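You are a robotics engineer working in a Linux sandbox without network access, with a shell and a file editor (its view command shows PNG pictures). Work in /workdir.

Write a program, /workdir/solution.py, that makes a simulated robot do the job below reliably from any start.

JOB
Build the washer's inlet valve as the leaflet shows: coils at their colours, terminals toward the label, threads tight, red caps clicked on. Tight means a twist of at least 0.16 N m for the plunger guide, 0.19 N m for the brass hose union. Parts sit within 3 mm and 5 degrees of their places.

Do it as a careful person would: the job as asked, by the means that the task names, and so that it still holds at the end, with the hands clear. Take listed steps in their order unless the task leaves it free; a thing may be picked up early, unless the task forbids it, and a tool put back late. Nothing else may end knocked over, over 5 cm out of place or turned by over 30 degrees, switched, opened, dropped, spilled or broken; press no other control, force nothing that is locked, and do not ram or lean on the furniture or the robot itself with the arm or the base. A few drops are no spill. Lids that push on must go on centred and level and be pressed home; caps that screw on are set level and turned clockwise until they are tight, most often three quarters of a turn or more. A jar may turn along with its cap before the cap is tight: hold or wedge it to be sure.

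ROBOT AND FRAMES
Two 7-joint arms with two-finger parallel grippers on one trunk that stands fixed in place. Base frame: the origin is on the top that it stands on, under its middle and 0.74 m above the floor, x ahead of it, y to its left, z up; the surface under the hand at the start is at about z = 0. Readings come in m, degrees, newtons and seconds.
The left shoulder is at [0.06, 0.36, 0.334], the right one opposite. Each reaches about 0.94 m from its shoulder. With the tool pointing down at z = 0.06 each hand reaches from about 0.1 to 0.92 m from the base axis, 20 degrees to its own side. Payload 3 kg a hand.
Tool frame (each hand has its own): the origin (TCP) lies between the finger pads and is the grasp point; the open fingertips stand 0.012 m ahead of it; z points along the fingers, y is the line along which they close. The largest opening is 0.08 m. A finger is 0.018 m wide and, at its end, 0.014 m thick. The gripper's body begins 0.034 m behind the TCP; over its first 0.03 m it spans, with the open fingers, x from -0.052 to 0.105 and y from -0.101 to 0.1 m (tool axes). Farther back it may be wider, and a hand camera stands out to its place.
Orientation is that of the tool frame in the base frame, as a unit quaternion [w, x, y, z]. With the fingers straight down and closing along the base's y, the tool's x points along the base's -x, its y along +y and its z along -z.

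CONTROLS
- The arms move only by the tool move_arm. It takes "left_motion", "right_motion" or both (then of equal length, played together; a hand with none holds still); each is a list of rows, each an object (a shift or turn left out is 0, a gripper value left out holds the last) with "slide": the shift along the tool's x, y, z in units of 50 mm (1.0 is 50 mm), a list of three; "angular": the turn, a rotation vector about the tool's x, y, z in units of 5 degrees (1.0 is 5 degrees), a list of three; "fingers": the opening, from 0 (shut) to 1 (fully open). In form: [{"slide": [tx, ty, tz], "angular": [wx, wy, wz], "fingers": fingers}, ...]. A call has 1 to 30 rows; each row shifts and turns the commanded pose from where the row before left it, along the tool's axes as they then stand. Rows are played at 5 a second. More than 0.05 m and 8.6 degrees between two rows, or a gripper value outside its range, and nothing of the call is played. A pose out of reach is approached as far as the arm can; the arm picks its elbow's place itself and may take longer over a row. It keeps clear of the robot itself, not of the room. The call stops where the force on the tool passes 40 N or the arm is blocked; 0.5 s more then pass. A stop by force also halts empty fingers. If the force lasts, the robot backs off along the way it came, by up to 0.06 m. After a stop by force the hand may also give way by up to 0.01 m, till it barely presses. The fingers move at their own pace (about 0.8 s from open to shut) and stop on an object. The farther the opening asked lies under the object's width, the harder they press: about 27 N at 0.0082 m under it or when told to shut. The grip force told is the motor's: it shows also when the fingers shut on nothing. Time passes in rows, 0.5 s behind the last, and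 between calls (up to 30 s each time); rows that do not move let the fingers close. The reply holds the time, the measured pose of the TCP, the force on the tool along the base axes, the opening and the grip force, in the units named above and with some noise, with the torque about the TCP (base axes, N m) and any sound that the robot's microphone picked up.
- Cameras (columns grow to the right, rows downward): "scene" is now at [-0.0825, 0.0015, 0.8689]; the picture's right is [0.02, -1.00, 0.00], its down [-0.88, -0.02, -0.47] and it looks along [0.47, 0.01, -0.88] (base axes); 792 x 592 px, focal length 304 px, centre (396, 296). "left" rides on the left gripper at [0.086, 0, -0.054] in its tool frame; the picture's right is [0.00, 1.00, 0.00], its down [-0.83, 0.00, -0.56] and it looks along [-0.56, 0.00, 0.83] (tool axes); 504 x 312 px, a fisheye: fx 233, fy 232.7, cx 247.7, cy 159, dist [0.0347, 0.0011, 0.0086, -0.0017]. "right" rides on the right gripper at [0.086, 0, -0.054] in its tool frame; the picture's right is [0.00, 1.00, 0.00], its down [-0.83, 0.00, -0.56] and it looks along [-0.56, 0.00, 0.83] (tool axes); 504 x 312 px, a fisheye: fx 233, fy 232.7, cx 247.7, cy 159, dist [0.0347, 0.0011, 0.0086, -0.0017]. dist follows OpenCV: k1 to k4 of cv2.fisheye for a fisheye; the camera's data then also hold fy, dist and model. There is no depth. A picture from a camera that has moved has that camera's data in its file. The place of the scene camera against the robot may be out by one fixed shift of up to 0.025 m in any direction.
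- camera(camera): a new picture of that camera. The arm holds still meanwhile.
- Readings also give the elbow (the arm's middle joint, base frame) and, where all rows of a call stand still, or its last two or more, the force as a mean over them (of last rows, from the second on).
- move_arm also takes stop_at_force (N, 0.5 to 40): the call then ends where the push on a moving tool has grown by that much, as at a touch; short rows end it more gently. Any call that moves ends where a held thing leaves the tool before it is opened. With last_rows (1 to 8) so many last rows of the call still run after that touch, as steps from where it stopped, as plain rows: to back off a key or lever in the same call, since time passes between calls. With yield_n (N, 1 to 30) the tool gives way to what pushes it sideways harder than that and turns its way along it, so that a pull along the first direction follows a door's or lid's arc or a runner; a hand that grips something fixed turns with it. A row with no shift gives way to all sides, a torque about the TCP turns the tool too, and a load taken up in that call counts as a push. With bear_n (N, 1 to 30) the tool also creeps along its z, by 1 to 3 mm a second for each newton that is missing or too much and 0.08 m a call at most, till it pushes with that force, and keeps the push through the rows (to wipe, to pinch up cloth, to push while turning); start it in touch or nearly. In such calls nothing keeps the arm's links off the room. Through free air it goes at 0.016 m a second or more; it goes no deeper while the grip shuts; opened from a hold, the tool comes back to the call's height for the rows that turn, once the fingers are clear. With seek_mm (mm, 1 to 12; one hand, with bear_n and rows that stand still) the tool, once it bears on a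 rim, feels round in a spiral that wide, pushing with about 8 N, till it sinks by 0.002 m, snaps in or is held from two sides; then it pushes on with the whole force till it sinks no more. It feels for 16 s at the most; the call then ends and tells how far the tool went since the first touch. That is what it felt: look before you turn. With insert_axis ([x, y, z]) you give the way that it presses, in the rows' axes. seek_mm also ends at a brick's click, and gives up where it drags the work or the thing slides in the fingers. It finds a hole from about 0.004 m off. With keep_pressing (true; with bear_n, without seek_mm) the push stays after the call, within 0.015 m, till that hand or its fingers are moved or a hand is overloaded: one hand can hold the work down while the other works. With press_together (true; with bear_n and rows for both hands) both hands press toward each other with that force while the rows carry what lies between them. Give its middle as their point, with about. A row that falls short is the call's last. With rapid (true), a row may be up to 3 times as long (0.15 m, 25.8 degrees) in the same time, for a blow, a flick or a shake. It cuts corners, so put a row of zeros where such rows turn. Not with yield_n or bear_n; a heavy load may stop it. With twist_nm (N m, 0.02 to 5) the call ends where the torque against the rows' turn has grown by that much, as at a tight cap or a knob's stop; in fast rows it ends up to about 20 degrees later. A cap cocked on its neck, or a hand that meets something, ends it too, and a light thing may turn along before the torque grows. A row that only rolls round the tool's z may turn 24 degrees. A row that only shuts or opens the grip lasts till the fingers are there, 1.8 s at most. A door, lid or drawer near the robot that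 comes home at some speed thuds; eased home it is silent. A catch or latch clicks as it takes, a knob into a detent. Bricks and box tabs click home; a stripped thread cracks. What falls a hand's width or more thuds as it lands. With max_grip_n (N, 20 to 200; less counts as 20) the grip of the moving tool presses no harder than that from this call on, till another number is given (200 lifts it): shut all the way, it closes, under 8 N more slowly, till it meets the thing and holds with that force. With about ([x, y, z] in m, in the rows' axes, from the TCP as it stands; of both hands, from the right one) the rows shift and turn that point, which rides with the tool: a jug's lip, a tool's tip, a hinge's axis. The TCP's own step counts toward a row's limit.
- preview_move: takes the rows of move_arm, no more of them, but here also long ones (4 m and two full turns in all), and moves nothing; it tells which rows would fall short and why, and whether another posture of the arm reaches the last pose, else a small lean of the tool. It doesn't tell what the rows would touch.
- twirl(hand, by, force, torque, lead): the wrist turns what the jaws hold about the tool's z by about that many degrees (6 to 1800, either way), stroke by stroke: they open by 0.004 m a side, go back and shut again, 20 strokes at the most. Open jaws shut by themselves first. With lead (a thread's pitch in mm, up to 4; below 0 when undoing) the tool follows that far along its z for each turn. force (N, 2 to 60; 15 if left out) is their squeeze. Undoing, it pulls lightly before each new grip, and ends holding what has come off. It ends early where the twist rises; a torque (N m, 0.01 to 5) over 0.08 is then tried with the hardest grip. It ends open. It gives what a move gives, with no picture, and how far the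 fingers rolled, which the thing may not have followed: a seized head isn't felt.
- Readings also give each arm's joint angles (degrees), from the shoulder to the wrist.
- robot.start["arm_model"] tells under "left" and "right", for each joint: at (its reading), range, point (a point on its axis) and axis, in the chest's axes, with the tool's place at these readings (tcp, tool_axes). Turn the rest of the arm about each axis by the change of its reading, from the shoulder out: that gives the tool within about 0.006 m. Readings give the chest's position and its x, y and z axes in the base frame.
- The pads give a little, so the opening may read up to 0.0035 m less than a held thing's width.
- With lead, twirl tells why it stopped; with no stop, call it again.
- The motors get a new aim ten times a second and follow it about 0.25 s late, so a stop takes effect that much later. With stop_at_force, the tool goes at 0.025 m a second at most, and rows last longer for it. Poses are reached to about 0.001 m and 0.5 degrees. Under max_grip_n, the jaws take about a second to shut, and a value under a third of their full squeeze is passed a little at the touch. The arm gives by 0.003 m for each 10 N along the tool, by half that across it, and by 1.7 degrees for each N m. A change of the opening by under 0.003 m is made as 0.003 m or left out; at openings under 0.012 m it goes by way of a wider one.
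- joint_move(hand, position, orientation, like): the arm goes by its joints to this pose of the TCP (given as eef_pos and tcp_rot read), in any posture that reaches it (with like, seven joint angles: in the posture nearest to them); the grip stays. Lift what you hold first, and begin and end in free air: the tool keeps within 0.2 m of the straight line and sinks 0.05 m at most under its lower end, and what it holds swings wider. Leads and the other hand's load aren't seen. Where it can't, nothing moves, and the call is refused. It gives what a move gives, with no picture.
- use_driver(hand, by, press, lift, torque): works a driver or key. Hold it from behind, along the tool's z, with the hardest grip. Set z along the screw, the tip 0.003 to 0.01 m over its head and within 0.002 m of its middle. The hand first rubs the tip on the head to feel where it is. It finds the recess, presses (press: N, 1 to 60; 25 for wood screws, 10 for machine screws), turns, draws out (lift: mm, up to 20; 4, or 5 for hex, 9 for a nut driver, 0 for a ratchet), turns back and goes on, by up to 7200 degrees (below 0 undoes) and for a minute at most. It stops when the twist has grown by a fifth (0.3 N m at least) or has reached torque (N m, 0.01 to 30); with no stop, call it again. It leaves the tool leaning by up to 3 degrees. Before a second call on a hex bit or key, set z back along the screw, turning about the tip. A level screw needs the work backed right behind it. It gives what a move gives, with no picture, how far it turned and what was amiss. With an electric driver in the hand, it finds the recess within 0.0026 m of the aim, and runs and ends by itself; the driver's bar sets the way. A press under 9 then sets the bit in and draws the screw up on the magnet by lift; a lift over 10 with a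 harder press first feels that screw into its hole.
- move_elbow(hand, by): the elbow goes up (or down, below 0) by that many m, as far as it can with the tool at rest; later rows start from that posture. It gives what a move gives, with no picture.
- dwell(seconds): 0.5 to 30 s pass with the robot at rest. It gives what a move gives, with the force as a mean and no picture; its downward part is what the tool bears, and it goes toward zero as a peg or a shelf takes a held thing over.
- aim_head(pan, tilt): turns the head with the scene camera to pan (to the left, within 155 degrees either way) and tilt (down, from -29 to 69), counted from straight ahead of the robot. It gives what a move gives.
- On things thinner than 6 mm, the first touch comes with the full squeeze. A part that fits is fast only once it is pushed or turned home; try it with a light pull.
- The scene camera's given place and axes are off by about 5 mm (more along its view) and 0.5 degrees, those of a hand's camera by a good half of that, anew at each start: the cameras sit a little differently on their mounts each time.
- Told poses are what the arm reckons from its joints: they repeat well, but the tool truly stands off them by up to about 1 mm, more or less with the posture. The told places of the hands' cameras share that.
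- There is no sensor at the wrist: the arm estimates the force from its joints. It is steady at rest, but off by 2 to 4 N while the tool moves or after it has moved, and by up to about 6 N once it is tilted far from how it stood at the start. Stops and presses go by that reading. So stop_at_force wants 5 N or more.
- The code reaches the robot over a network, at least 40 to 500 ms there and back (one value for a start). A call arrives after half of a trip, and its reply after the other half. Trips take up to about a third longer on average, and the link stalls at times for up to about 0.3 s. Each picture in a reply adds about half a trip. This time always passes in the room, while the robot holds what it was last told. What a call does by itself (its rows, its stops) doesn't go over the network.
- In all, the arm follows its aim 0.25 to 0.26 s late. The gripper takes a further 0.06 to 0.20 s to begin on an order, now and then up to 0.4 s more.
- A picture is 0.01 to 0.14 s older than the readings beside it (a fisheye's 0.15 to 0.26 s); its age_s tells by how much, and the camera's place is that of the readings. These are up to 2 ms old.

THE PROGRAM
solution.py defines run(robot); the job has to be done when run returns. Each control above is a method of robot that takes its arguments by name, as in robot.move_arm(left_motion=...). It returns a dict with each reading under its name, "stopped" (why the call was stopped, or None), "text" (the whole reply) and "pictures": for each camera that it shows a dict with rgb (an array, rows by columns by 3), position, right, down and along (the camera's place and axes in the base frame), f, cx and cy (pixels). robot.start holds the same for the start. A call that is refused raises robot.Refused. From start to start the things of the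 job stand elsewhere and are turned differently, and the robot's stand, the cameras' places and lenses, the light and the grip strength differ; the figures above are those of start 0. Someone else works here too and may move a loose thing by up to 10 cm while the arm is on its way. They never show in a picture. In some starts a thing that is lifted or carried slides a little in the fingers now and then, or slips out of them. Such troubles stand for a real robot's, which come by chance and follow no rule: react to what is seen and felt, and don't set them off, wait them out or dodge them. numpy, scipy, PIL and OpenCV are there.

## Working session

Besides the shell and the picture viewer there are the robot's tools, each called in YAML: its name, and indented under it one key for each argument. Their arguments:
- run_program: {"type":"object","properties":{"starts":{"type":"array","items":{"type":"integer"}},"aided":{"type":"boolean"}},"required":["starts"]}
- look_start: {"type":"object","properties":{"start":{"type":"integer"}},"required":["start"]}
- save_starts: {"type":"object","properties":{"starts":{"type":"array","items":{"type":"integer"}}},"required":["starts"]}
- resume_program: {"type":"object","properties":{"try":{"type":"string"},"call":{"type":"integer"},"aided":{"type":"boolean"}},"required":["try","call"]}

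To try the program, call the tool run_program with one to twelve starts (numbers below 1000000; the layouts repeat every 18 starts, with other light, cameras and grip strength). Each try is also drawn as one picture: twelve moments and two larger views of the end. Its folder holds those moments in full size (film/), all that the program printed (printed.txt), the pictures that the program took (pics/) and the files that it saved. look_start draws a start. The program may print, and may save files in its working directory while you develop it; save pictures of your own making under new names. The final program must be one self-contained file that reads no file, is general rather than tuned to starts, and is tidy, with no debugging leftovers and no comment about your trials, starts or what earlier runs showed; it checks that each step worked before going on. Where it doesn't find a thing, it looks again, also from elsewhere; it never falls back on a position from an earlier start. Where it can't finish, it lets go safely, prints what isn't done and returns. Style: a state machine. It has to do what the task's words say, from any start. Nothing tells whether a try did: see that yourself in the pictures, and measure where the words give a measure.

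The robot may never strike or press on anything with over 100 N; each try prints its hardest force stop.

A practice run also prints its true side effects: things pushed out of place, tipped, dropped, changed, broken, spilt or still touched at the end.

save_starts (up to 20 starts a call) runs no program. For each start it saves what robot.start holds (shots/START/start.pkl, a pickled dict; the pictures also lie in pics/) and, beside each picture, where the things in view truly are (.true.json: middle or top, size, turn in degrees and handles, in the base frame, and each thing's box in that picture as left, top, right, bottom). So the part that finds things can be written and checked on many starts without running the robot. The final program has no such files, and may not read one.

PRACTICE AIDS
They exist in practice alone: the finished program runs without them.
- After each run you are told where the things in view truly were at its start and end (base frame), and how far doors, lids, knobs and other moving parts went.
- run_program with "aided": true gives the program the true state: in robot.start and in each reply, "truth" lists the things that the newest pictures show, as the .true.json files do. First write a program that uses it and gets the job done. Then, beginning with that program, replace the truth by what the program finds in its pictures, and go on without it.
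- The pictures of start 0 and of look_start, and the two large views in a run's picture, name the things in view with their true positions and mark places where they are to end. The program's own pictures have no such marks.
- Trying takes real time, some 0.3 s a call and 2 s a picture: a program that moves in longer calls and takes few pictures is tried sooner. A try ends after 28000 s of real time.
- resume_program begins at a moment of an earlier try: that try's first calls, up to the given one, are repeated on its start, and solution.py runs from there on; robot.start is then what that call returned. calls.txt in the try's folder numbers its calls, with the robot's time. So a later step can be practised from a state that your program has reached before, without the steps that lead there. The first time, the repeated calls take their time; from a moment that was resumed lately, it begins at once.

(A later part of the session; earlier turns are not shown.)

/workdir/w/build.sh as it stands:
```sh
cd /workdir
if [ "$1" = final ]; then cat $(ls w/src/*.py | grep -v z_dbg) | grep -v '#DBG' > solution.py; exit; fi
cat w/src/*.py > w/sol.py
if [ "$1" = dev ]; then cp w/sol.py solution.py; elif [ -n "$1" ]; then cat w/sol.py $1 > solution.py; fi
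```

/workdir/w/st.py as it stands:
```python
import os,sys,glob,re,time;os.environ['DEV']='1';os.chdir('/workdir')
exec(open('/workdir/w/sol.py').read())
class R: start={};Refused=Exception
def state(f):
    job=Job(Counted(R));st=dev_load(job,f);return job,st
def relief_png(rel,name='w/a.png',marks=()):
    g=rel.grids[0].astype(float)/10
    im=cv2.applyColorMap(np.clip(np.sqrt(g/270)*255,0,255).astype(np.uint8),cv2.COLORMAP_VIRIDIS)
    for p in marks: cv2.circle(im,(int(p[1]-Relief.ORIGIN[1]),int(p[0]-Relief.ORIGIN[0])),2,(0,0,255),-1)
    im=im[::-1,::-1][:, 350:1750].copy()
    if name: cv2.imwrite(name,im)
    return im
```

```bash
cd /workdir; cat w/src/h_bench.py
```

```text
# ---------------------------------------------------------------- the workplace

ROOM_COSTS = (np.inf, 200, 80, 40, 20, 8, 0)


def grip_pose(kind, yaw, tilt=0.0, deeper=0.0):
    """The tool's pose in the frame of an upright part, with the middle of the pads on its axis."""
    height = kind.tips - deeper + 12 * np.cos(np.radians(tilt)) + 9 * abs(np.sin(np.radians(tilt)))
    pose = tool_pose((0, 0, height), yaw, tilt)
    return shift(*-3.5 * pose[:2, 2]) @ pose


@dataclass(eq=False)
class Plan:
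    """A way to take a part to a target, which may be a place on the valve.

    grip is the tool's pose in the part's frame, width the part's between the fingers, play what the open fingers leave
    on each side of it, and aside the hand's offset before it shuts."""
    cost: float
    part: Part
    grip: np.ndarray
    width: float
    aside: float = 0
    play: float = 5
    arm: Arm = None
    target: np.ndarray = None
    place: Part = None

    @property
    def opening(self):
        return self.width + 2 * (self.play + abs(self.aside))

    @property
    def take(self):
        return self.part.pose @ self.grip @ shift(y=self.aside)

    @property
    def overlap(self):
        """How far the part can slide before it leaves the fingers."""
        x, _, z = apply(inverse(self.grip), self.part.shape.skin[:, :3]).T
        return 12 - z[np.abs(x) < 10].min(initial=12)

    @property
    def clearance(self):
        """How high over everything the part is carried."""
        return max(12, self.overlap + 3)

    @property
    def true(self):
        """Whether the fingers hold a round part squarely across, and from above once it stands."""
        kind = self.part.kind
        return not kind.sides and lean(self.grip) > 98 and abs(self.grip[2, 1]) < 0.05 and abs(self.width - kind.width) < 2.5


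def effort(arm, pose, opening, relief):
    """What it costs an arm to come down to a pose."""
    cramp = ROOM_COSTS[relief.room(pose, opening)]
    strain = max(arm.strain(pose), arm.strain(shift(z=40) @ pose)) if np.isfinite(cramp) else np.inf
    return 60 * strain ** 2 + cramp if strain < 1 else np.inf


def exact_grips(part):
    """The ways to take a part that are exact enough to fit it."""
    kind = part.kind
    if not part.upright:
        return []
    if kind is BAR:
        return [Plan(8 * tilt + 2 * abs(aside) + abs(along), part, shift(y=along) @ grip_pose(kind, yaw, tilt), kind.width, aside)
                for yaw in (90, 270) for tilt in (0, 12) for aside in (0, 7, -7, 14, -14, 20, -20) for along in (0, 29, -29)]
    if kind.sides:
        return [Plan(8 * tilt, part, grip_pose(kind, yaw, tilt, 0 if yaw % 180 else 4), kind.width)
                for yaw in range(0, 360, 90) for tilt in (0, 12)]
    return [Plan(2 * tilt + 5 * (kind.deeper - deeper), part, grip_pose(kind, yaw, tilt, deeper + tilt / 30), kind.width)
            for yaw in range(0, 360, 15) for tilt in (0, 12, 22, 32, 40, 47) for deeper in {0, kind.deeper}]


def rough_grips(part):
    """The ways to take a part, however it lies, that are good enough to move it."""
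    kind, body, plans = part.kind, Relief(0, [part]), []
    lying, height = 20 < lean(part.pose) < 160, kind.shape.height
    if kind.sides or lying:
        axes = [0] if kind is BAR else [0, 1] if kind.sides else [1]
        yaws = [heading(part.pose[:, axis]) + side for axis in axes if abs(part.pose[2, axis]) < 0.6 for side in (90, -90)]
    else:
        yaws = range(0, 360, 30)
    top = min(kind.tips + 6.5, height - 4)
    points = ([(0, y, 2.5) for y in (0, 29, -29, 80, -80)] if kind is BAR else
              [(0, 0, z) for z in (top, top + 3, *(np.arange(-3, height + 6, 6) if lying and not kind.sides else ()))])
    holds = [(4 * length(np.subtract(point, points[0])) ** 0.75, yaw, point, kind.width) for yaw in yaws for point in points]
    if lying and kind is not BAR and abs(part.pose[2, 2]) < 0.3:
        holds += [(100 + 10 * abs(off), heading(part.pose[:, 2]) + side, (0, off, height / 2), height)
                  for side in (90, -90) for off in (0, 4, -4, 7.5, -7.5)[:1 if kind.sides else 5]]
    for (cost, yaw, point, size), tilt, depth in itertools.product(holds, (-28, -20, -10, 0, 12, 22, 32, 40, 47), (3.5, 6.5, 9.5, 12)):
        take = tool_pose(apply(part.pose, point), yaw, tilt) @ shift(z=-depth)
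        x, y, z = apply(inverse(take), part.skin).T
        width = 2 * np.abs(y[(np.abs(x) < 10) & (z < 12.5)]).max(initial=0)
        if size - 3 < width < 62 and body.gap(apply(take, PALM), 3) > 1:
            cost += abs(tilt) + 8 * depth + 10 * min(abs(width - size), 12)
            plans += [Plan(cost + more, part, inverse(part.pose) @ take, width, play=play) for more, play in ((0, 5), (100, 1.5))]
    return plans


def fitting_grips(part):
    """The ways to take a part from which it can be fitted. A round one that lies is fitted with the hand tilted far over."""
    return exact_grips(part) or [replace(way, cost=way.cost + 4 * (180 - lean(way.grip))) for way in rough_grips(part) if way.true]


def touches(part):
    """The ways to put the shut fingertips, flat or with an edge, on top of a part."""
    top, yaw = (*part.middle[:2], part.skin[:, 2].max()), heading(part.pose[:, 1])
    return [Plan(2 * np.hypot(x, y) + tilt, part, inverse(part.pose) @ tool_pose(top, yaw + turned, tilt) @ shift(x, y, -12), 0, play=0)
            for turned in range(0, 360, 30) for tilt, x in ((0, 0), (0, 6.5), (0, -6.5), (20, 9), (35, 9)) for y in (0, 11, -11)]


def unsteadiness(kind, tilt, drop):
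    """From 0 for a part that is let go upright on the ground to 1 for one that would just fall over."""
    skin, weight = kind.shape.skin, 0.42 * kind.shape.height
    foot = np.abs(skin[skin[:, 2] < 0.1, :2]).max(0).min()
    return 1.2 * tilt / min(heading((weight, foot)), 45) + drop / (1.5 * (np.hypot(foot, weight) - weight) + 1)


def turnings(plan):
    """How a part can be put down on the origin by tilting the hand, as pairs of a cost and its pose.

    It had best come to stand; else it is put down as it lay, or on its side if it was upside down."""
    kind, before = plan.part.kind, lean(plan.part.pose)
    tilt = np.degrees(np.arcsin(plan.take[2, 0]))
    for more in {0, before, -before} | ({47 - tilt, 55 - tilt, 62 - tilt} if before > 40 else set()):
        turned = attitude(plan.take @ turn('y', more) @ inverse(plan.grip))
        after, skin = lean(turned), apply(turned, plan.part.shape.skin[:, :3])
        turned = shift(*-skin.mean(0)[:2], -skin[:, 2].min()) @ turned
        lift = max(0, 5.5 - apply(turned @ plan.grip, PALM)[:, 2].min(), 1 - apply(turned @ plan.grip, finger_points(30))[:, 2].min())
        risk = unsteadiness(kind, after, lift)
        if -29 < tilt + more < 63 and lift < 10 and (risk < 1.2 or (after > 40 and not more) or (before > 135 and 40 < after < 110)):
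            yield 8 * lift + (300 * risk ** 2 if risk < 1.2 else 700 + 3 * after), shift(z=lift) @ turned


class Bench:
    """What the robot knows of its workplace, and the moves that depend on it. One arm works while the other is parked."""

    def __init__(self, robot):
        self.arms = [Arm(robot, 'right'), Arm(robot, 'left')]
        self.arm, self.valve, self.ground = None, None, TALLEST
        self.trays, self.stands, self.loose, self.fitted = [], [], [], []
        self.views = []

    def others(self, but=None):
        """The things that may hide another."""
        return [thing for thing in (self.valve, *self.fitted, *self.loose) if thing and thing is not but]

    def relief(self, but=None):
        return Relief(self.ground, [*self.others(but), *self.trays, *self.stands])

    def route(self, arm, start, goal, plan=None):
        """The way of a hand over everything, with the part of a plan in it."""
        load = [apply(inverse(plan.grip), plan.part.shape.skin[:, :3])] if plan else []
        points = np.vstack([PALM, finger_points(round(arm.opening)), *load])
        return arm.route(start, goal, self.relief(), points, plan.clearance if plan else 12)

    def straighten(self, arm):
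        """Takes a hand high up and untwists its arm there."""
        high = shift(z=max(0, TALLEST + 70 - arm.pose[2, 3])) @ arm.pose
        arm.follow(arm.line(arm.pose, high))
        if arm.pose[2, 3] > TALLEST:
            arm.straighten(tool_pose(high[:3, 3], arm.split(high)[0]))

    def travel(self, arm, goal, plan=None):
        if not arm.reaches(self.route(arm, arm.pose, goal, plan)):
            if arm.crooked:
                self.straighten(arm)
            if not arm.reaches(self.route(arm, arm.pose, goal, plan)):
                arm.barred.append(goal)
                raise Trouble(f'the {arm.side} hand does not reach there')
        arm.go(self.route(arm, arm.pose, goal, plan))

    def rehearse(self, plan):
        """Whether the arm reaches both ends of a plan. An end that it does not reach is barred from later plans."""
        arm, ends = plan.arm, (plan.take, plan.target @ plan.grip)
        self.use(arm)
        carry = self.route(arm, *ends, plan)
        for _ in range(2):
            fetch = self.route(arm, arm.pose, ends[0])
            if arm.reaches(fetch, carry):
                return True
            if not arm.crooked:
                break
            self.straighten(arm)
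        arm.barred.append(ends[arm.reaches(fetch)])
        return False

    def park(self, arm):
        if length(arm.pose[:3, 3] - arm.parking[:3, 3]) > 20:
            self.travel(arm, arm.parking)
        if arm.crooked:
            arm.straighten(arm.parking)

    def able(self):
        """The arms that can work on the valve."""
        return [arm for arm in self.arms if arm.strain(tool_pose(self.valve.pose[:3, 3], arm.easy_yaw(self.valve.pose[:, 3]))) < 0.9]

    def use(self, arm):
        if arm is not self.arm:
            for other in self.arms:
                if other is not arm:
                    self.park(other)
            self.arm = arm
        if arm.mount is None:
            self.calibrate(arm)

    def calibrate(self, arm):
        """Looks at the valve from five sides, and fits both its pose and the mount of the hand's camera."""
        views, seeds, guess = [], [], self.valve.pose
        arm.fingers(80)
        for offset, roll in (((0, 0, 200), -130), ((10, 45, 160), -65), ((20, -45, 160), 0), ((40, 0, 160), 65), ((-10, 0, 150), 130)):
            point = apply(guess, offset)
            self.travel(arm, tool_pose(point, arm.easy_yaw(point) + roll * arm.sign * -1))
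            view, reach = arm.look(), 16 if seeds else 45
            yaws = heading(guess[:, 0]) + np.array([-3, 0, 3] if seeds else [-8, -4, 0, 4, 8])
            score, seed = find_valve(view, guess[:2, 3] - reach, guess[:2, 3] + reach, 1.5, yaws)
            say('   valve view', score, seed.pose[:2, 3])  #DBG
            if score > 0.2:
                guess = seed.pose
                fit(seed, [view], [3, 3, 3, 0.5, 0.5, 2], reaches=(5, 4, 3, 2, 1.5))
                views.append(view)
                seeds.append(seed)
        if len(views) < 4:
            raise Trouble(f'the {arm.side} hand does not see the valve')
        valve = Thing(VALVE, guess)
        arm.mount = fit(valve, views, [5, 5, 0, 0, 0, 2], self.fitted, (20, 3, 2, 1.2, 1.2), mount=np.eye(4), seeds=seeds)
        arm.valve, arm.white = valve.pose, label_white(views, valve)
        for view in views:
            view.rebalance(arm.white)
        if not self.views:
            self.valve = valve
        self.views += views
        say('calibrated', arm.side, valve.pose[:2, 3], heading(valve.pose[:, 0]), six(np.eye(4), arm.mount))  #DBG

    def look_at(self, target, distance, yaw=0.0, tilt=0.0, unlike=()):
        """A picture of a point, taken as nearly as may be at that yaw and tilt, and from elsewhere than the views in unlike."""
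        relief, options = self.relief(), []
        for turned, tilted, more in itertools.product(range(-180, 180, 15), (-20, 0, 15, 30, 50), (0, 40, 80)):
            pose = viewpoint(target, distance + more, yaw + turned, tilted)
            if relief.room(shift(z=-12) @ pose, 80) == 6:
                spacing = min((length((apply(pose, LENS) - view.eye)[:2]) for view in unlike), default=distance) / distance
                cost = abs(turned) + 2 * abs(tilted - tilt) + more + 400 * max(0, 0.6 - spacing)
                options += [(cost + 150 * arm.strain(pose) + 250 * (arm is not self.arm), arm, pose)
                            for arm in self.able() if arm.strain(pose) < 0.8]
        for _, arm, pose in sorted(options, key=lambda option: option[0])[:8]:
            self.use(arm)
            if arm.opening < 70:
                arm.fingers(80)
            with contextlib.suppress(Trouble):
                self.travel(arm, pose)
                return [arm.look()]
        return []

    def look_round(self, target, distance, yaws, tilt=0.0):
        """Pictures of a point from several sides, without the things that are known and what lies beyond the free bench."""
        views = []
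        for yaw in sorted(wrap(np.array(yaws))):
            views += self.look_at(target, distance, yaw, tilt, views)
        for view in views:
            view.discount([*self.others(), *self.stands, Thing(LETTERING, self.valve.pose)])
            view.ignore(Relief.points(2)[self.ground[::2, ::2] > 0])
        return views

    def surface(self, centre, radius, step):
        """The points round a centre on which a stray part might rest."""
        points = centre * (1, 1, 0) + grid((-radius, -radius), (radius, radius), step)
        points = points[(length((points - centre)[:, :2]) <= radius) & (np.abs(apply(inverse(self.valve.pose), points)[:, 1]) < 430)]
        rests, holders = ([stand for stand in self.stands if stand.shape is shape] for shape in (RESTS, HOLDER))
        points[:, 2] = Relief(0, [self.valve, *self.trays, *rests, *self.fitted]).height(points)
        return points[Relief(self.ground, self.loose + holders).height(points, 4) < 3]

    def stroke(self, arm, grip, opening, angle):
        """The grip, turned about its axis to where the hand has the most room for a clockwise stroke."""
        relief, poses = self.relief(), [grip @ turn('z', roll) for roll in range(0, 360, 10)]
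        costs = [ROOM_COSTS[relief.room(pose, opening)] + 100 * arm.strain(pose) ** 2 for pose in poses]
        totals = sum(np.roll(costs, -step) for step in range(angle // 10 + 1))
        if not np.isfinite(totals.min()):
            raise Trouble('the hand has no room to turn')
        return poses[totals.argmin()]

    def plan(self, ways, targets, relief, onward=None):
        """The easiest of the ways to take a part to a target, or None.

        targets gives the pairs of a cost and a pose for a way, the cheapest first; onward the cost of going on from there."""
        plans = [replace(way, arm=arm, cost=way.cost + 25 * (arm is not self.arm) + effort(arm, way.take, way.opening, relief))
                 for arm in self.able() for way in ways]
        best, least = None, np.inf
        for plan in sorted(plans, key=lambda plan: plan.cost):
            if plan.cost >= least:
                break
            yaw = plan.arm.split(plan.take)[0]
            for extra, target in targets(plan):
                cost, put = plan.cost + extra + 0.05 * abs(yaw - plan.arm.split(plan.arm.pose)[0]), target @ plan.grip
                if cost >= least:
                    break
                cost += abs(plan.arm.split(put)[0] - yaw) * (0.05 + 0.01 * min(180 - lean(put), 40))
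                if cost < least:
                    cost += effort(plan.arm, put, min(plan.width + 6, plan.opening), relief)
                if cost < least and onward:
                    cost += onward(target)
                if cost < least:
                    best, least = replace(plan, cost=cost, target=target), cost
        return best

    def resting_poses(self, part, turned, relief):
        """Where a part that is turned so has room on the bench or a tray, as pairs of a cost and a pose."""
        valve, fine = self.valve.pose, part.kind is BAR
        places, front = apply(valve, grid((-240, -400), (150, 400), 12 if fine else 20)), apply(valve, (-150, 0, 0))
        places[:, 2] = relief.height(places)
        places, found = places[np.isin(places[:, 2], (0, TRAY_FLOOR))], []
        for yaw in range(0, 360, 15 if fine else 30):
            pose = turn('z', yaw + heading(valve[:, 1]) - heading(turned[:, 1])) @ turned
            outline = places[:, None] + apply(pose, part.shape.skin[::5, :3])
            level = (relief.height(outline, 14).max(1) == places[:, 2]) & (relief.height(outline).min(1) == places[:, 2])
            found += [(0.25 * length(place - front), place, pose) for place in places[level]]
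        found.sort(key=lambda spot: spot[0])
        return [(cost, shift(*place) @ pose) for cost, place, pose in found[:300] + found[300::13]]

    def fitting(self, part, seats, relief):
        """The easiest plan that takes a part to one of the seats, or None."""
        return self.plan(fitting_grips(part), lambda _: [(0, seat) for seat in seats], relief)

    def shunt(self, part, seats, later):
        """A plan that sets a part down where it can be taken to one of the seats, or else where it can be stood up.

        later is the relief at the time when it is to be fitted."""
        kind, relief, spots, known = part.kind, self.relief(part), {}, {}
        ways = exact_grips(part) + rough_grips(part)
        raising = [way for way in ways if way.true or any(lean(turned) < 40 for _, turned in turnings(way))]

        def targets(plan):
            found = []
            for cost, turned in turnings(plan):
                key = tuple(np.round(turned[2], 2))
                if key not in spots:
                    spots[key] = self.resting_poses(part, turned, relief)
                found += [(cost + more, pose) for more, pose in spots[key]]
            return sorted(found, key=lambda pair: pair[0])

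        def from_standing(x, y, yaw):
            plan = self.fitting(Part(kind.shape, shift(x, y, relief.height(np.array([x, y]))) @ turn('z', yaw), kind), seats, later)
            return plan.cost if plan else np.inf

        @functools.lru_cache(maxsize=None)
        def raises(way, arm):
            def clear(pose):
                return effort(arm, pose @ way.grip, way.width + 6, relief) < 200

            return (way.true and any(map(clear, seats))) or any(lean(pose) < 40 and clear(pose) and np.isfinite(onward(pose))
                                                                for _, pose in targets(way))

        def from_lying(pose):
            return 0 if lean(part.pose) > 135 or any(effort(arm, pose @ way.grip, way.opening, relief) < 90 and raises(way, arm)
                                                     for way in raising for arm in self.able()) else np.inf

        def onward(pose):
            stands, middle = lean(pose) < 40, np.round(apply(pose, (0, 0, part.shape.middle[2]))[:2] / 4) * 4
            key = (stands, *middle, round(heading(pose[:, 1]) - 90) * (kind.sides > 0 or not stands))
            if key not in known:
                known[key] = from_standing(*key[1:]) if stands else from_lying(pose)
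            return known[key]

        return self.plan(ways, targets, relief, onward)

    def drag(self, part):
        """A plan that draws a wedged part along under the fingertips, the least blocked way, at best to where they can take it."""
        relief, grips, moves = self.relief(part), sorted(rough_grips(part), key=lambda way: way.cost)[::7], []
        for yaw, distance in itertools.product(range(0, 360, 15), (20, 32, 48)):
            way = [shift(*along * turn('z', yaw)[:3, 0]) for along in range(4, distance + 1, 4)]
            skins = np.array([apply(move, part.skin) for move in way])
            freed = any(effort(arm, way[-1] @ grip.take, grip.opening, relief) < 200 for grip in grips for arm in self.able())
            moves.append((2000 * np.mean(relief.height(skins) > skins[..., 2] + 1.5) + 200 * (not freed) + 100 - 2 * distance, way))
        moves.sort(key=lambda move: move[0])
        return self.plan(touches(part), lambda plan: ((cost, way[-1] @ part.pose) for cost, way in moves
                                                      if all(relief.room(move @ plan.take, 0) for move in way)), relief)
```

```bash
cd /workdir; cat w/src/a_head.py w/src/f_arm.py w/src/g_find.py
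```

```text
"""Builds the washer's inlet valve. Lengths are in mm, angles in degrees, poses are 4 x 4 matrices."""
import contextlib
import copy
import functools
import itertools
from dataclasses import dataclass, replace
from enum import Enum, auto

import cv2
import numpy as np
from scipy.optimize import linear_sum_assignment
from scipy.spatial.transform import Rotation

UP = np.array([0.0, 0.0, 1.0])


# ---------------------------------------------------------------- poses

def turn(axis, angle):
    """The pose that turns by angle about the axis 'x', 'y' or 'z'."""
    i, j = {'x': (1, 2), 'y': (2, 0), 'z': (0, 1)}[axis]
    pose = np.eye(4)
    pose[i, i] = pose[j, j] = np.cos(np.radians(angle))
    pose[j, i] = np.sin(np.radians(angle))
    pose[i, j] = -pose[j, i]
    return pose


def shift(x=0.0, y=0.0, z=0.0):
    pose = np.eye(4)
    pose[:3, 3] = x, y, z
    return pose


def inverse(pose):
    back = np.eye(4)
    back[:3, :3] = pose[:3, :3].T
    back[:3, 3] = -pose[:3, :3].T @ pose[:3, 3]
    return back


def apply(pose, points):
    return np.asarray(points, float) @ pose[:3, :3].T + pose[:3, 3]


def nudge(step):
    """The pose of a shift step[:3] and a rotation vector step[3:]."""
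    pose = shift(*step[:3])
    pose[:3, :3] = Rotation.from_rotvec(np.radians(step[3:])).as_matrix()
    return pose


def rotation_vector(pose):
    return np.degrees(Rotation.from_matrix(pose[:3, :3]).as_rotvec())


def attitude(pose):
    return shift(*-pose[:3, 3]) @ pose


def lean(pose):
    """The angle between a pose's z and the vertical."""
    return np.degrees(np.arccos(np.clip(pose[2, 2], -1, 1)))


def heading(vector):
    return np.degrees(np.arctan2(vector[1], vector[0]))


def wrap(angle):
    return (angle + 180) % 360 - 180


def length(vectors):
    return np.sqrt(np.sum(np.square(vectors), axis=-1))


def apart(a, b):
    """The level distance between two poses."""
    return length(a[:2, 3] - b[:2, 3])


# ---------------------------------------------------------------- the arms

class Trouble(Exception):
    """A step did not go as planned."""


class Dropped(Trouble):
    """The part has left the fingers."""


class Arm:
    NEAREST, FARTHEST = 213, 705      # how near to the shoulder and how far from it the wrist's middle gets
    UPPER_ARM, FOREARM = 327, 393
    WRIST = np.array([0.0, 0.0, -207.0])

    def __init__(self, robot, side):
        self.robot, self.side = robot, side
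        self.sign = 1 if side == 'left' else -1
        self.shoulder = np.array([60.0, 360.0 * self.sign])
        self.parking = tool_pose((330, 620 * self.sign, 330), 40 * self.sign)
        self.reading = robot.start
        self.mount, self.white, self.valve = None, 1.0, None      # known once its camera is calibrated
        self.barred, self.heard = [], ''                          # poses that it did not reach, sounds since its last grip

    def call(self, control, **arguments):
        """Gives why the call was stopped, or None."""
        self.reading = getattr(self.robot, control)(**arguments)
        self.heard += str(self.reading.get('heard') or '')
        say('   STOP', control, [k for k in arguments], self.reading['stopped'], self.reading[self.side + '_wrist_force']) if self.reading['stopped'] and ('40' in self.reading['stopped'] or not {'stop_at_force', 'twist_nm', 'seek_mm'} & set(arguments)) else None  #DBG
        if 'left the tool' in (self.reading['stopped'] or ''):
            raise Dropped('the part slipped out of the fingers')
        return self.reading['stopped']

    @property
    def pose(self):
        w, x, y, z = self.reading[f'{self.side}_tcp_rot']
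        pose = shift(*np.array(self.reading[f'{self.side}_eef_pos']) * 1000)
        pose[:3, :3] = Rotation.from_quat([x, y, z, w]).as_matrix()
        return pose

    @property
    def opening(self):
        return self.reading[f'{self.side}_gripper_width'] * 1000

    @property
    def holding(self):
        return self.reading[f'{self.side}_grasp_force'] > 0.6

    def look(self):
        picture = self.robot.camera(camera=self.side)['pictures'][self.side]
        return View(picture, self.mount, self.white, [Thing(fingers_shape(self.opening), self.pose)])

    def spoke(self, pose):
        """The level way from the shoulder to the wrist."""
        return apply(pose, self.WRIST)[:2] - self.shoulder

    def posture(self, pose):
        """With the elbow up: the distance from the shoulder to the wrist's middle, which lies 88 mm off the tool's axis,
        and how far the wrist is bent backward."""
        way = (apply(pose, self.WRIST) - (*self.shoulder, 334)) @ pose[:3, :3]
        way[:2] *= 1 - 88 / length(way[:2])
        span, way = length(way), pose[:3, :3] @ way
        fold = np.degrees(np.arccos(np.clip((span ** 2 + self.FOREARM ** 2 - self.UPPER_ARM ** 2) / (2 * span * self.FOREARM), -1, 1)))
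        forearm = turn('z', heading(way)) @ turn('y', fold + 12 - heading((length(way[:2]), way[2])))
        return span, np.degrees(np.arcsin(pose[:3, 2] @ forearm[:3, 2]))

    def easy_yaw(self, point):
        """The yaw at which the last joint is in the middle of its range."""
        return heading(point[:2] - self.shoulder) - 45 * self.sign

    def split(self, pose):
        """A pose's yaw, counted the way the last joint can turn, and its lean as a rotation vector."""
        _, _, z, w = Rotation.from_matrix((pose @ DOWN)[:3, :3]).as_quat()
        middle = self.easy_yaw(apply(pose, self.WRIST))
        yaw = middle + wrap(np.degrees(2 * np.arctan2(z, w)) - middle)
        return yaw, rotation_vector(turn('z', -yaw) @ pose @ DOWN)

    def strain(self, pose):
        """From 0 for an easy pose to 1 at the limit of what the arm is likely to reach."""
        if any(np.abs(pose - other)[:3, :3].max() < 0.15 and apart(pose, other) < 12 + 1.2 * (180 - lean(other)) for other in self.barred):
            return np.inf
        wrist, spoke = apply(pose, self.WRIST), self.spoke(pose)
        span, bend = self.posture(pose)
        mast = length(self.shoulder + spoke * np.clip(-self.shoulder @ spoke / (spoke @ spoke), 0, 1))
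        neighbour = length(np.array([wrist[:2], pose[:2, 3]]) - self.shoulder * (1, -1)).min()
        return max(0, (abs(self.split(pose)[0] - self.easy_yaw(wrist)) - 100) / 50, (197 - mast) / 35, (235 - neighbour) / 40,
                   (bend - 12) / 15, 1 + max(self.NEAREST - span, span - self.FARTHEST) / 50)

    def line(self, start, goal, step=45.0, angle=8.4):
        """The poses along the straight way from start to goal."""
        (yaw0, lean0), (yaw1, lean1) = self.split(start), self.split(goal)
        way = goal[:3, 3] - start[:3, 3]
        count = int(np.ceil(max(1e-3, length(way) / step, (abs(yaw1 - yaw0) + length(lean1 - lean0)) / angle)))
        return [shift(*start[:3, 3] + share * way) @ turn('z', yaw0 + share * (yaw1 - yaw0))
                @ nudge([0, 0, 0, *lean0 + share * (lean1 - lean0)]) @ DOWN
                for share in np.arange(1, count + 1) / count]

    def route(self, start, goal, relief, points, clearance):
        """Up, across and down to goal, so that the points, which ride with the tool, pass so high over everything."""
        poses = [start, *self.line(start, goal, 12, 4)]
        steps = np.arange(len(poses))
        for _ in range(3):
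            for step, pose in enumerate(poses):
                spoke = self.spoke(pose)
                out = np.clip(self.NEAREST + 35 - self.posture(pose)[0], 0, 5 * min(step, steps[-1] - step))
                poses[step] = shift(*spoke * out / length(spoke)) @ pose
            need = np.array([pose[2, 3] + max(0, clearance - relief.gap(apply(pose, points), 9)) for pose in poses])
            need = np.max(need - 12 * np.maximum(np.abs(steps[:, None] - steps) - 1, 0), axis=1)
            need = np.minimum(np.maximum.accumulate(need), np.maximum.accumulate(need[::-1])[::-1])
            poses = [shift(z=height - pose[2, 3]) @ pose for pose, height in zip(poses, need)]
        way = [start]
        for stop in (poses[0], *poses[:-1:2], poses[-1], poses[-1], goal, goal, goal):
            way += self.line(way[-1], stop, 35)
        return way[1:]

    def rows(self, poses):
        steps = [inverse(last) @ pose for last, pose in zip([self.pose, *poses], poses)]
        return [{'slide': (step[:3, 3] / 50).tolist(), 'angular': (rotation_vector(step) / 5).tolist()} for step in steps]

    def reaches(self, *routes):
        some = [pose for route in routes for pose in (*route[:-1:1 + len(route) // (25 // len(routes))], route[-1])]
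        reply = self.robot.preview_move(**{f'{self.side}_motion': self.rows(some)})
        say('   preview', len(some), reply['text'][:230]) if 'every row is in reach' not in reply else None  #DBG
        return 'every row is in reach' in reply

    def follow(self, poses, **options):
        """Plays the poses. Gives why it was stopped, or None."""
        rows = self.rows(poses)
        for first in range(0, len(rows), 30):
            if self.call('move_arm', **{f'{self.side}_motion': rows[first:first + 30]}, **options):
                break
        return self.reading['stopped']

    def go(self, poses):
        """Plays a way through free air."""
        for way in (poses, poses[-1:] * 3):
            if self.follow(way) or not 2 < length(self.pose[:3, 3] - poses[-1][:3, 3]) < 20:
                break
        if self.reading['stopped'] or length(self.pose[:3, 3] - poses[-1][:3, 3]) > 4:
            say('   go', self.reading['stopped'], six(poses[-1], self.pose), self.reading[f'{self.side}_joint angles'])  #DBG
            raise Trouble(f'the {self.side} hand did not get where it was sent')

    def step(self, goal, step=6):
        """Goes a short way straight to goal, and settles there."""
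        self.go([*self.line(self.pose, goal, step, 7), goal, goal])

    def rise(self, height):
        self.step(shift(z=height) @ self.pose)

    def lift(self, height):
        """Rises gently. Gives whether what it holds came along."""
        return not self.follow(self.line(self.pose, shift(z=height) @ self.pose, 5), stop_at_force=15)

    def lower(self, goal, step=1.0, force=7):
        """Goes slowly straight down onto goal. Gives whether it touched something."""
        over = shift(z=self.pose[2, 3] - goal[2, 3]) @ goal
        return bool(self.follow(self.line(self.pose, over) + self.line(over, goal, step), stop_at_force=force))

    def press(self, force, **options):
        """Bears straight down with a force."""
        axis = (self.pose[:3, :3].T @ -UP).tolist()
        self.follow([self.pose] * 10, bear_n=force, insert_axis=axis, **options)

    def fingers(self, opening, force=200):
        self.heard = ''
        self.call('move_arm', **{f'{self.side}_motion': [{'fingers': float(np.clip(opening / 80, 0, 1))}]}, max_grip_n=force)

    def screw(self, angle, step, **options):
        """Turns clockwise along the thread. Gives why it was stopped, or None."""
        return self.follow([self.pose @ shift(z=PITCH * roll / 360) @ turn('z', roll) for roll in range(step, angle + 1, step)], **options)

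    @property
    def crooked(self):
        joints = self.reading[f'{self.side}_joint angles']
        return abs(joints[2]) > 25 or abs(joints[4]) > 110

    def straighten(self, goal):
        """Goes by its joints to goal, with the elbow up and the wrist untwisted. The hand has to be in free air."""
        swing, (x, y, z, w) = heading(self.spoke(goal)), Rotation.from_matrix(goal[:3, :3]).as_quat().tolist()
        self.call('joint_move', hand=self.side, position=(goal[:3, 3] / 1000).tolist(), orientation=[w, x, y, z],
                  like=[-swing * self.sign, 0, 0, 125, 0, 55, (self.split(goal)[0] - swing) * self.sign])
        say('   straightened', self.reading[f'{self.side}_joint angles'])  #DBG


# ---------------------------------------------------------------- finding things

def find_valve(view, low, high, step, yaws):
    """The likeliest pose of the valve between two corners of the bench, with its score."""
    places = grid(low, high, step)
    scores = np.array([scan([view], VALVE, turn('z', yaw), places) for yaw in yaws])
    which, where = np.unravel_index(scores.argmax(), scores.shape)
    return scores[which, where], Thing(VALVE, shift(*places[where]) @ turn('z', yaws[which]))


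def label_white(views, valve):
    """How the views show the white of the valve's label."""
    points = np.array([[-88, side * y, 12.3] for side in (-1, 1) for y in range(70, 105, 3)], float)
    colours = np.vstack([view.sample('rgb', pixels[view.shows(pixels)])
                         for view in views for pixels in [view.visible(valve, points, view.covers)[1]]])
    return np.median(colours / (colours.mean(1, keepdims=True) + 1e-6), 0)


def seat_colours(views, valve):
    """The colours of the dots at the three seats, or None if they are not plain to see."""
    patches = [[(-18.1, y + dy, z) for dy in range(-5, 6) for z in range(18, 33)] if y else
               [(x, dy, 30.1) for x in range(-38, -23) for dy in range(-5, 6)] for y in SEAT_Y]

    def likeness(patch, colour):
        shown = [view.sample(colour, pixels) * view.sample('clear', pixels)
                 for view in views for pixels in [view.visible(valve, np.array(patch, float))[1]]]
        return max(np.sort(values)[-20:].sum() / 20 for values in shown)

    table = np.array([[likeness(patch, colour) for colour in COLOURS] for patch in patches])
    say('   dots', (table * 100).round().tolist())  #DBG
    ranked = sorted((np.prod(table[range(3), order] + 0.05), order) for order in itertools.permutations(range(3)))
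    return [COLOURS[number] for number in ranked[-1][1]] if ranked[-1][0] > 4 * ranked[-2][0] else None


def wall(valve, foot):
    """The heights of the leaflet, which leans back from a line so far behind the valve."""
    return np.clip(1.7 * (apply(inverse(valve.pose), Relief.points(1))[..., 0] - foot), 0, TALLEST)


def map_bench(views, valve, known):
    """Gives the trays, and the ground's heights: whatever is not bare bench, a tray or known is taken to be tall."""
    points = Relief.points(2)
    bench, tray, weights = np.zeros((3, *points.shape[:2]), np.float32)
    for view in views:
        distance = length(points - view.eye)
        near = distance < 480
        likeness = np.zeros_like(bench)
        pixels, raised = view.project(points[near]), view.project(points[near] + 8 * UP)
        likeness[near] = view.sample('bench', pixels) * view.sample('clear', pixels)
        bench = np.maximum(bench, cv2.blur(likeness, (3, 3)))
        weight = view.sample('clear', raised) * (distance[near] / 200) ** -4
        tray[near] += view.sample('tray', raised) * weight
        weights[near] += weight

    def patches(mask):
        mask = cv2.morphologyEx(mask.astype(np.uint8), cv2.MORPH_OPEN, np.ones((3, 3)))
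        count, labels, stats, _ = cv2.connectedComponentsWithStats(mask)
        return [labels == number for number in sorted(range(1, count), key=lambda n: -stats[n, cv2.CC_STAT_AREA])[:6]]

    trays = []
    for patch in patches(tray > 0.4 * weights + 1e-3):
        middle, size, yaw = cv2.minAreaRect(points[patch][:, :2].astype(np.float32))
        if 2000 < patch.sum() and max(size) < 400 and length(middle - valve.pose[:2, 3]) < 400:
            long = size[0] > size[1]
            trays.append(Thing(tray_shape(max(size) / 2 + 1, min(size) / 2 + 1), shift(*middle) @ turn('z', yaw + 90 * (not long))))
    free = patches((bench > 0.4) | (Relief(0, [valve, *trays, *known]).height(points, 12) > 0))[0]
    rise = 3.4 * cv2.distanceTransform((~free).astype(np.uint8), cv2.DIST_L2, 5)
    local = apply(inverse(valve.pose), points)
    behind = local[~free & (local[..., 0] > 150) & (np.abs(local[..., 1]) < 100), 0]
    ground = cv2.resize(np.minimum(rise, TALLEST), Relief.SIZE[::-1])
    return trays, np.maximum(ground, wall(valve, behind.min(initial=300)))


def find_parts(views, kinds, places, others):
    """Finds upright parts of the kinds listed. A site that looks like several kinds goes to the one that needs it most."""
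    finds = []
    for kind in dict.fromkeys(kinds):
        attitudes = [turn('z', yaw) for yaw in np.arange(0, 360 / kind.sides, 10)] if kind.sides else [np.eye(4)]
        found = spot(views, kind.shape, attitudes, places, kinds.count(kind) + (1 if kind.sides else 6), others, kind.twins)
        finds += [(score / kind.least, Part(kind.shape, thing.pose, kind)) for score, thing in found]
        say('  ', kind.name, *(f'{score:.2f}@{thing.pose[0, 3]:.0f},{thing.pose[1, 3]:.0f}' for score, thing in found[:4]))  #DBG
    finds = sorted((find for find in finds if find[0] > 1), key=lambda find: find[0])
    merits, parts = np.zeros((len(kinds), len(finds))), {}
    for merit, part in finds:
        site = max(number for number, (_, other) in enumerate(finds) if length(other.middle[:2] - part.middle[:2]) < 16)
        for row in (row for row, kind in enumerate(kinds) if kind is part.kind):
            merits[row, site], parts[row, site] = np.log(merit), part
    return [parts[pair] for pair in zip(*linear_sum_assignment(merits, maximize=True)) if pair in parts]


def lies(kind):
    """The poses in which a part may rest on level ground, with its middle over the origin."""
    shape, tilts = FALLEN[kind]
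    poses = []
    for turned in [turn('y', tilt) for tilt in tilts] + [turn('x', 90)] * (kind.sides == 4):
        step = 6 if kind is BAR else 12 if kind.sides or 10 < lean(turned) < 170 else 360
        alike = kind is PLUNGER or (kind is BAR and lean(turned) < 1)
        turned = shift(*-apply(turned, shape.middle)[:2], -apply(turned, shape.skin[:, :3])[:, 2].min()) @ turned
        poses += [turn('z', yaw) @ turned for yaw in range(0, 180 if alike else 360, step)]
    return poses


def find_stray(views, kind, attitudes, places, others, count=1):
    """The likeliest poses of a part that may rest in any way at one of the places, as pairs of a score and a thing."""
    found = []
    for standing, group in itertools.groupby(attitudes, lambda pose: kind in (PLUNGER, GUIDE) and lean(pose) < 1):
        found += spot(views, kind.shape if standing else FALLEN[kind][0], list(group), places, count, others, spread=(2, 2, 2, 5, 5, 8))
    return sorted(found, key=lambda pair: -pair[0])[:count]


def reverse(thing):
    """A round thing with its ends swapped."""
    return Thing(thing.shape, thing.pose @ shift(z=thing.shape.height) @ turn('y', 180))


def propped(thing):
    """The poses of a thing if it rests on something with one side."""
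    middle = shift(*thing.middle)
    return [shift(z=abs(tilt) * thing.shape.height / 120) @ middle @ nudge([0, 0, 0, *tilt * turn('z', yaw)[:3, 0]]) @ inverse(middle) @ thing.pose
            for yaw in heading(thing.pose[:, 1]) + np.arange(0, 180, 45) for tilt in (-24, -12, 12, 24)]


def settle(thing, kind):
    """The part that a thing is: upright if it nearly is, and if round, with its y axis level."""
    axis = thing.pose[:3, 2] * (-1 if kind is PLUNGER and thing.pose[2, 2] < 0 else 1)
    tilt = np.degrees(np.arccos(np.clip(axis[2], -1, 1)))
    if tilt < 8:
        turned = turn('z', heading(thing.pose[:, 0]) * bool(kind.sides))
    else:
        turned = attitude(thing.pose) if kind.sides else turn('z', heading(axis)) @ turn('y', tilt)
    return Part(kind.shape if tilt < 8 else thing.shape, shift(*thing.middle - apply(turned, thing.shape.middle)) @ turned, kind)
```

```bash
cd /workdir; bash w/build.sh dev; (time DEV=1 timeout 500 python3 w/mock.py runs/043_start24/st_50.pkl "plunger:420,-150,90,30" 2>&1 | tail -20)
```

```text
INSERT: mock
12s !! INSERT: mock
31s == [221] plunger t0 right cost 610 at [ 405.3 -158.5    4.8] lean 90>0 yaw 210>180 tilt -20>70 aside 0 to [363.8 -57.8  51. ] q3 0.70
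The inlet valve is built.
real	0m50.709s
user	0m47.347s
sys	0m2.216s
```

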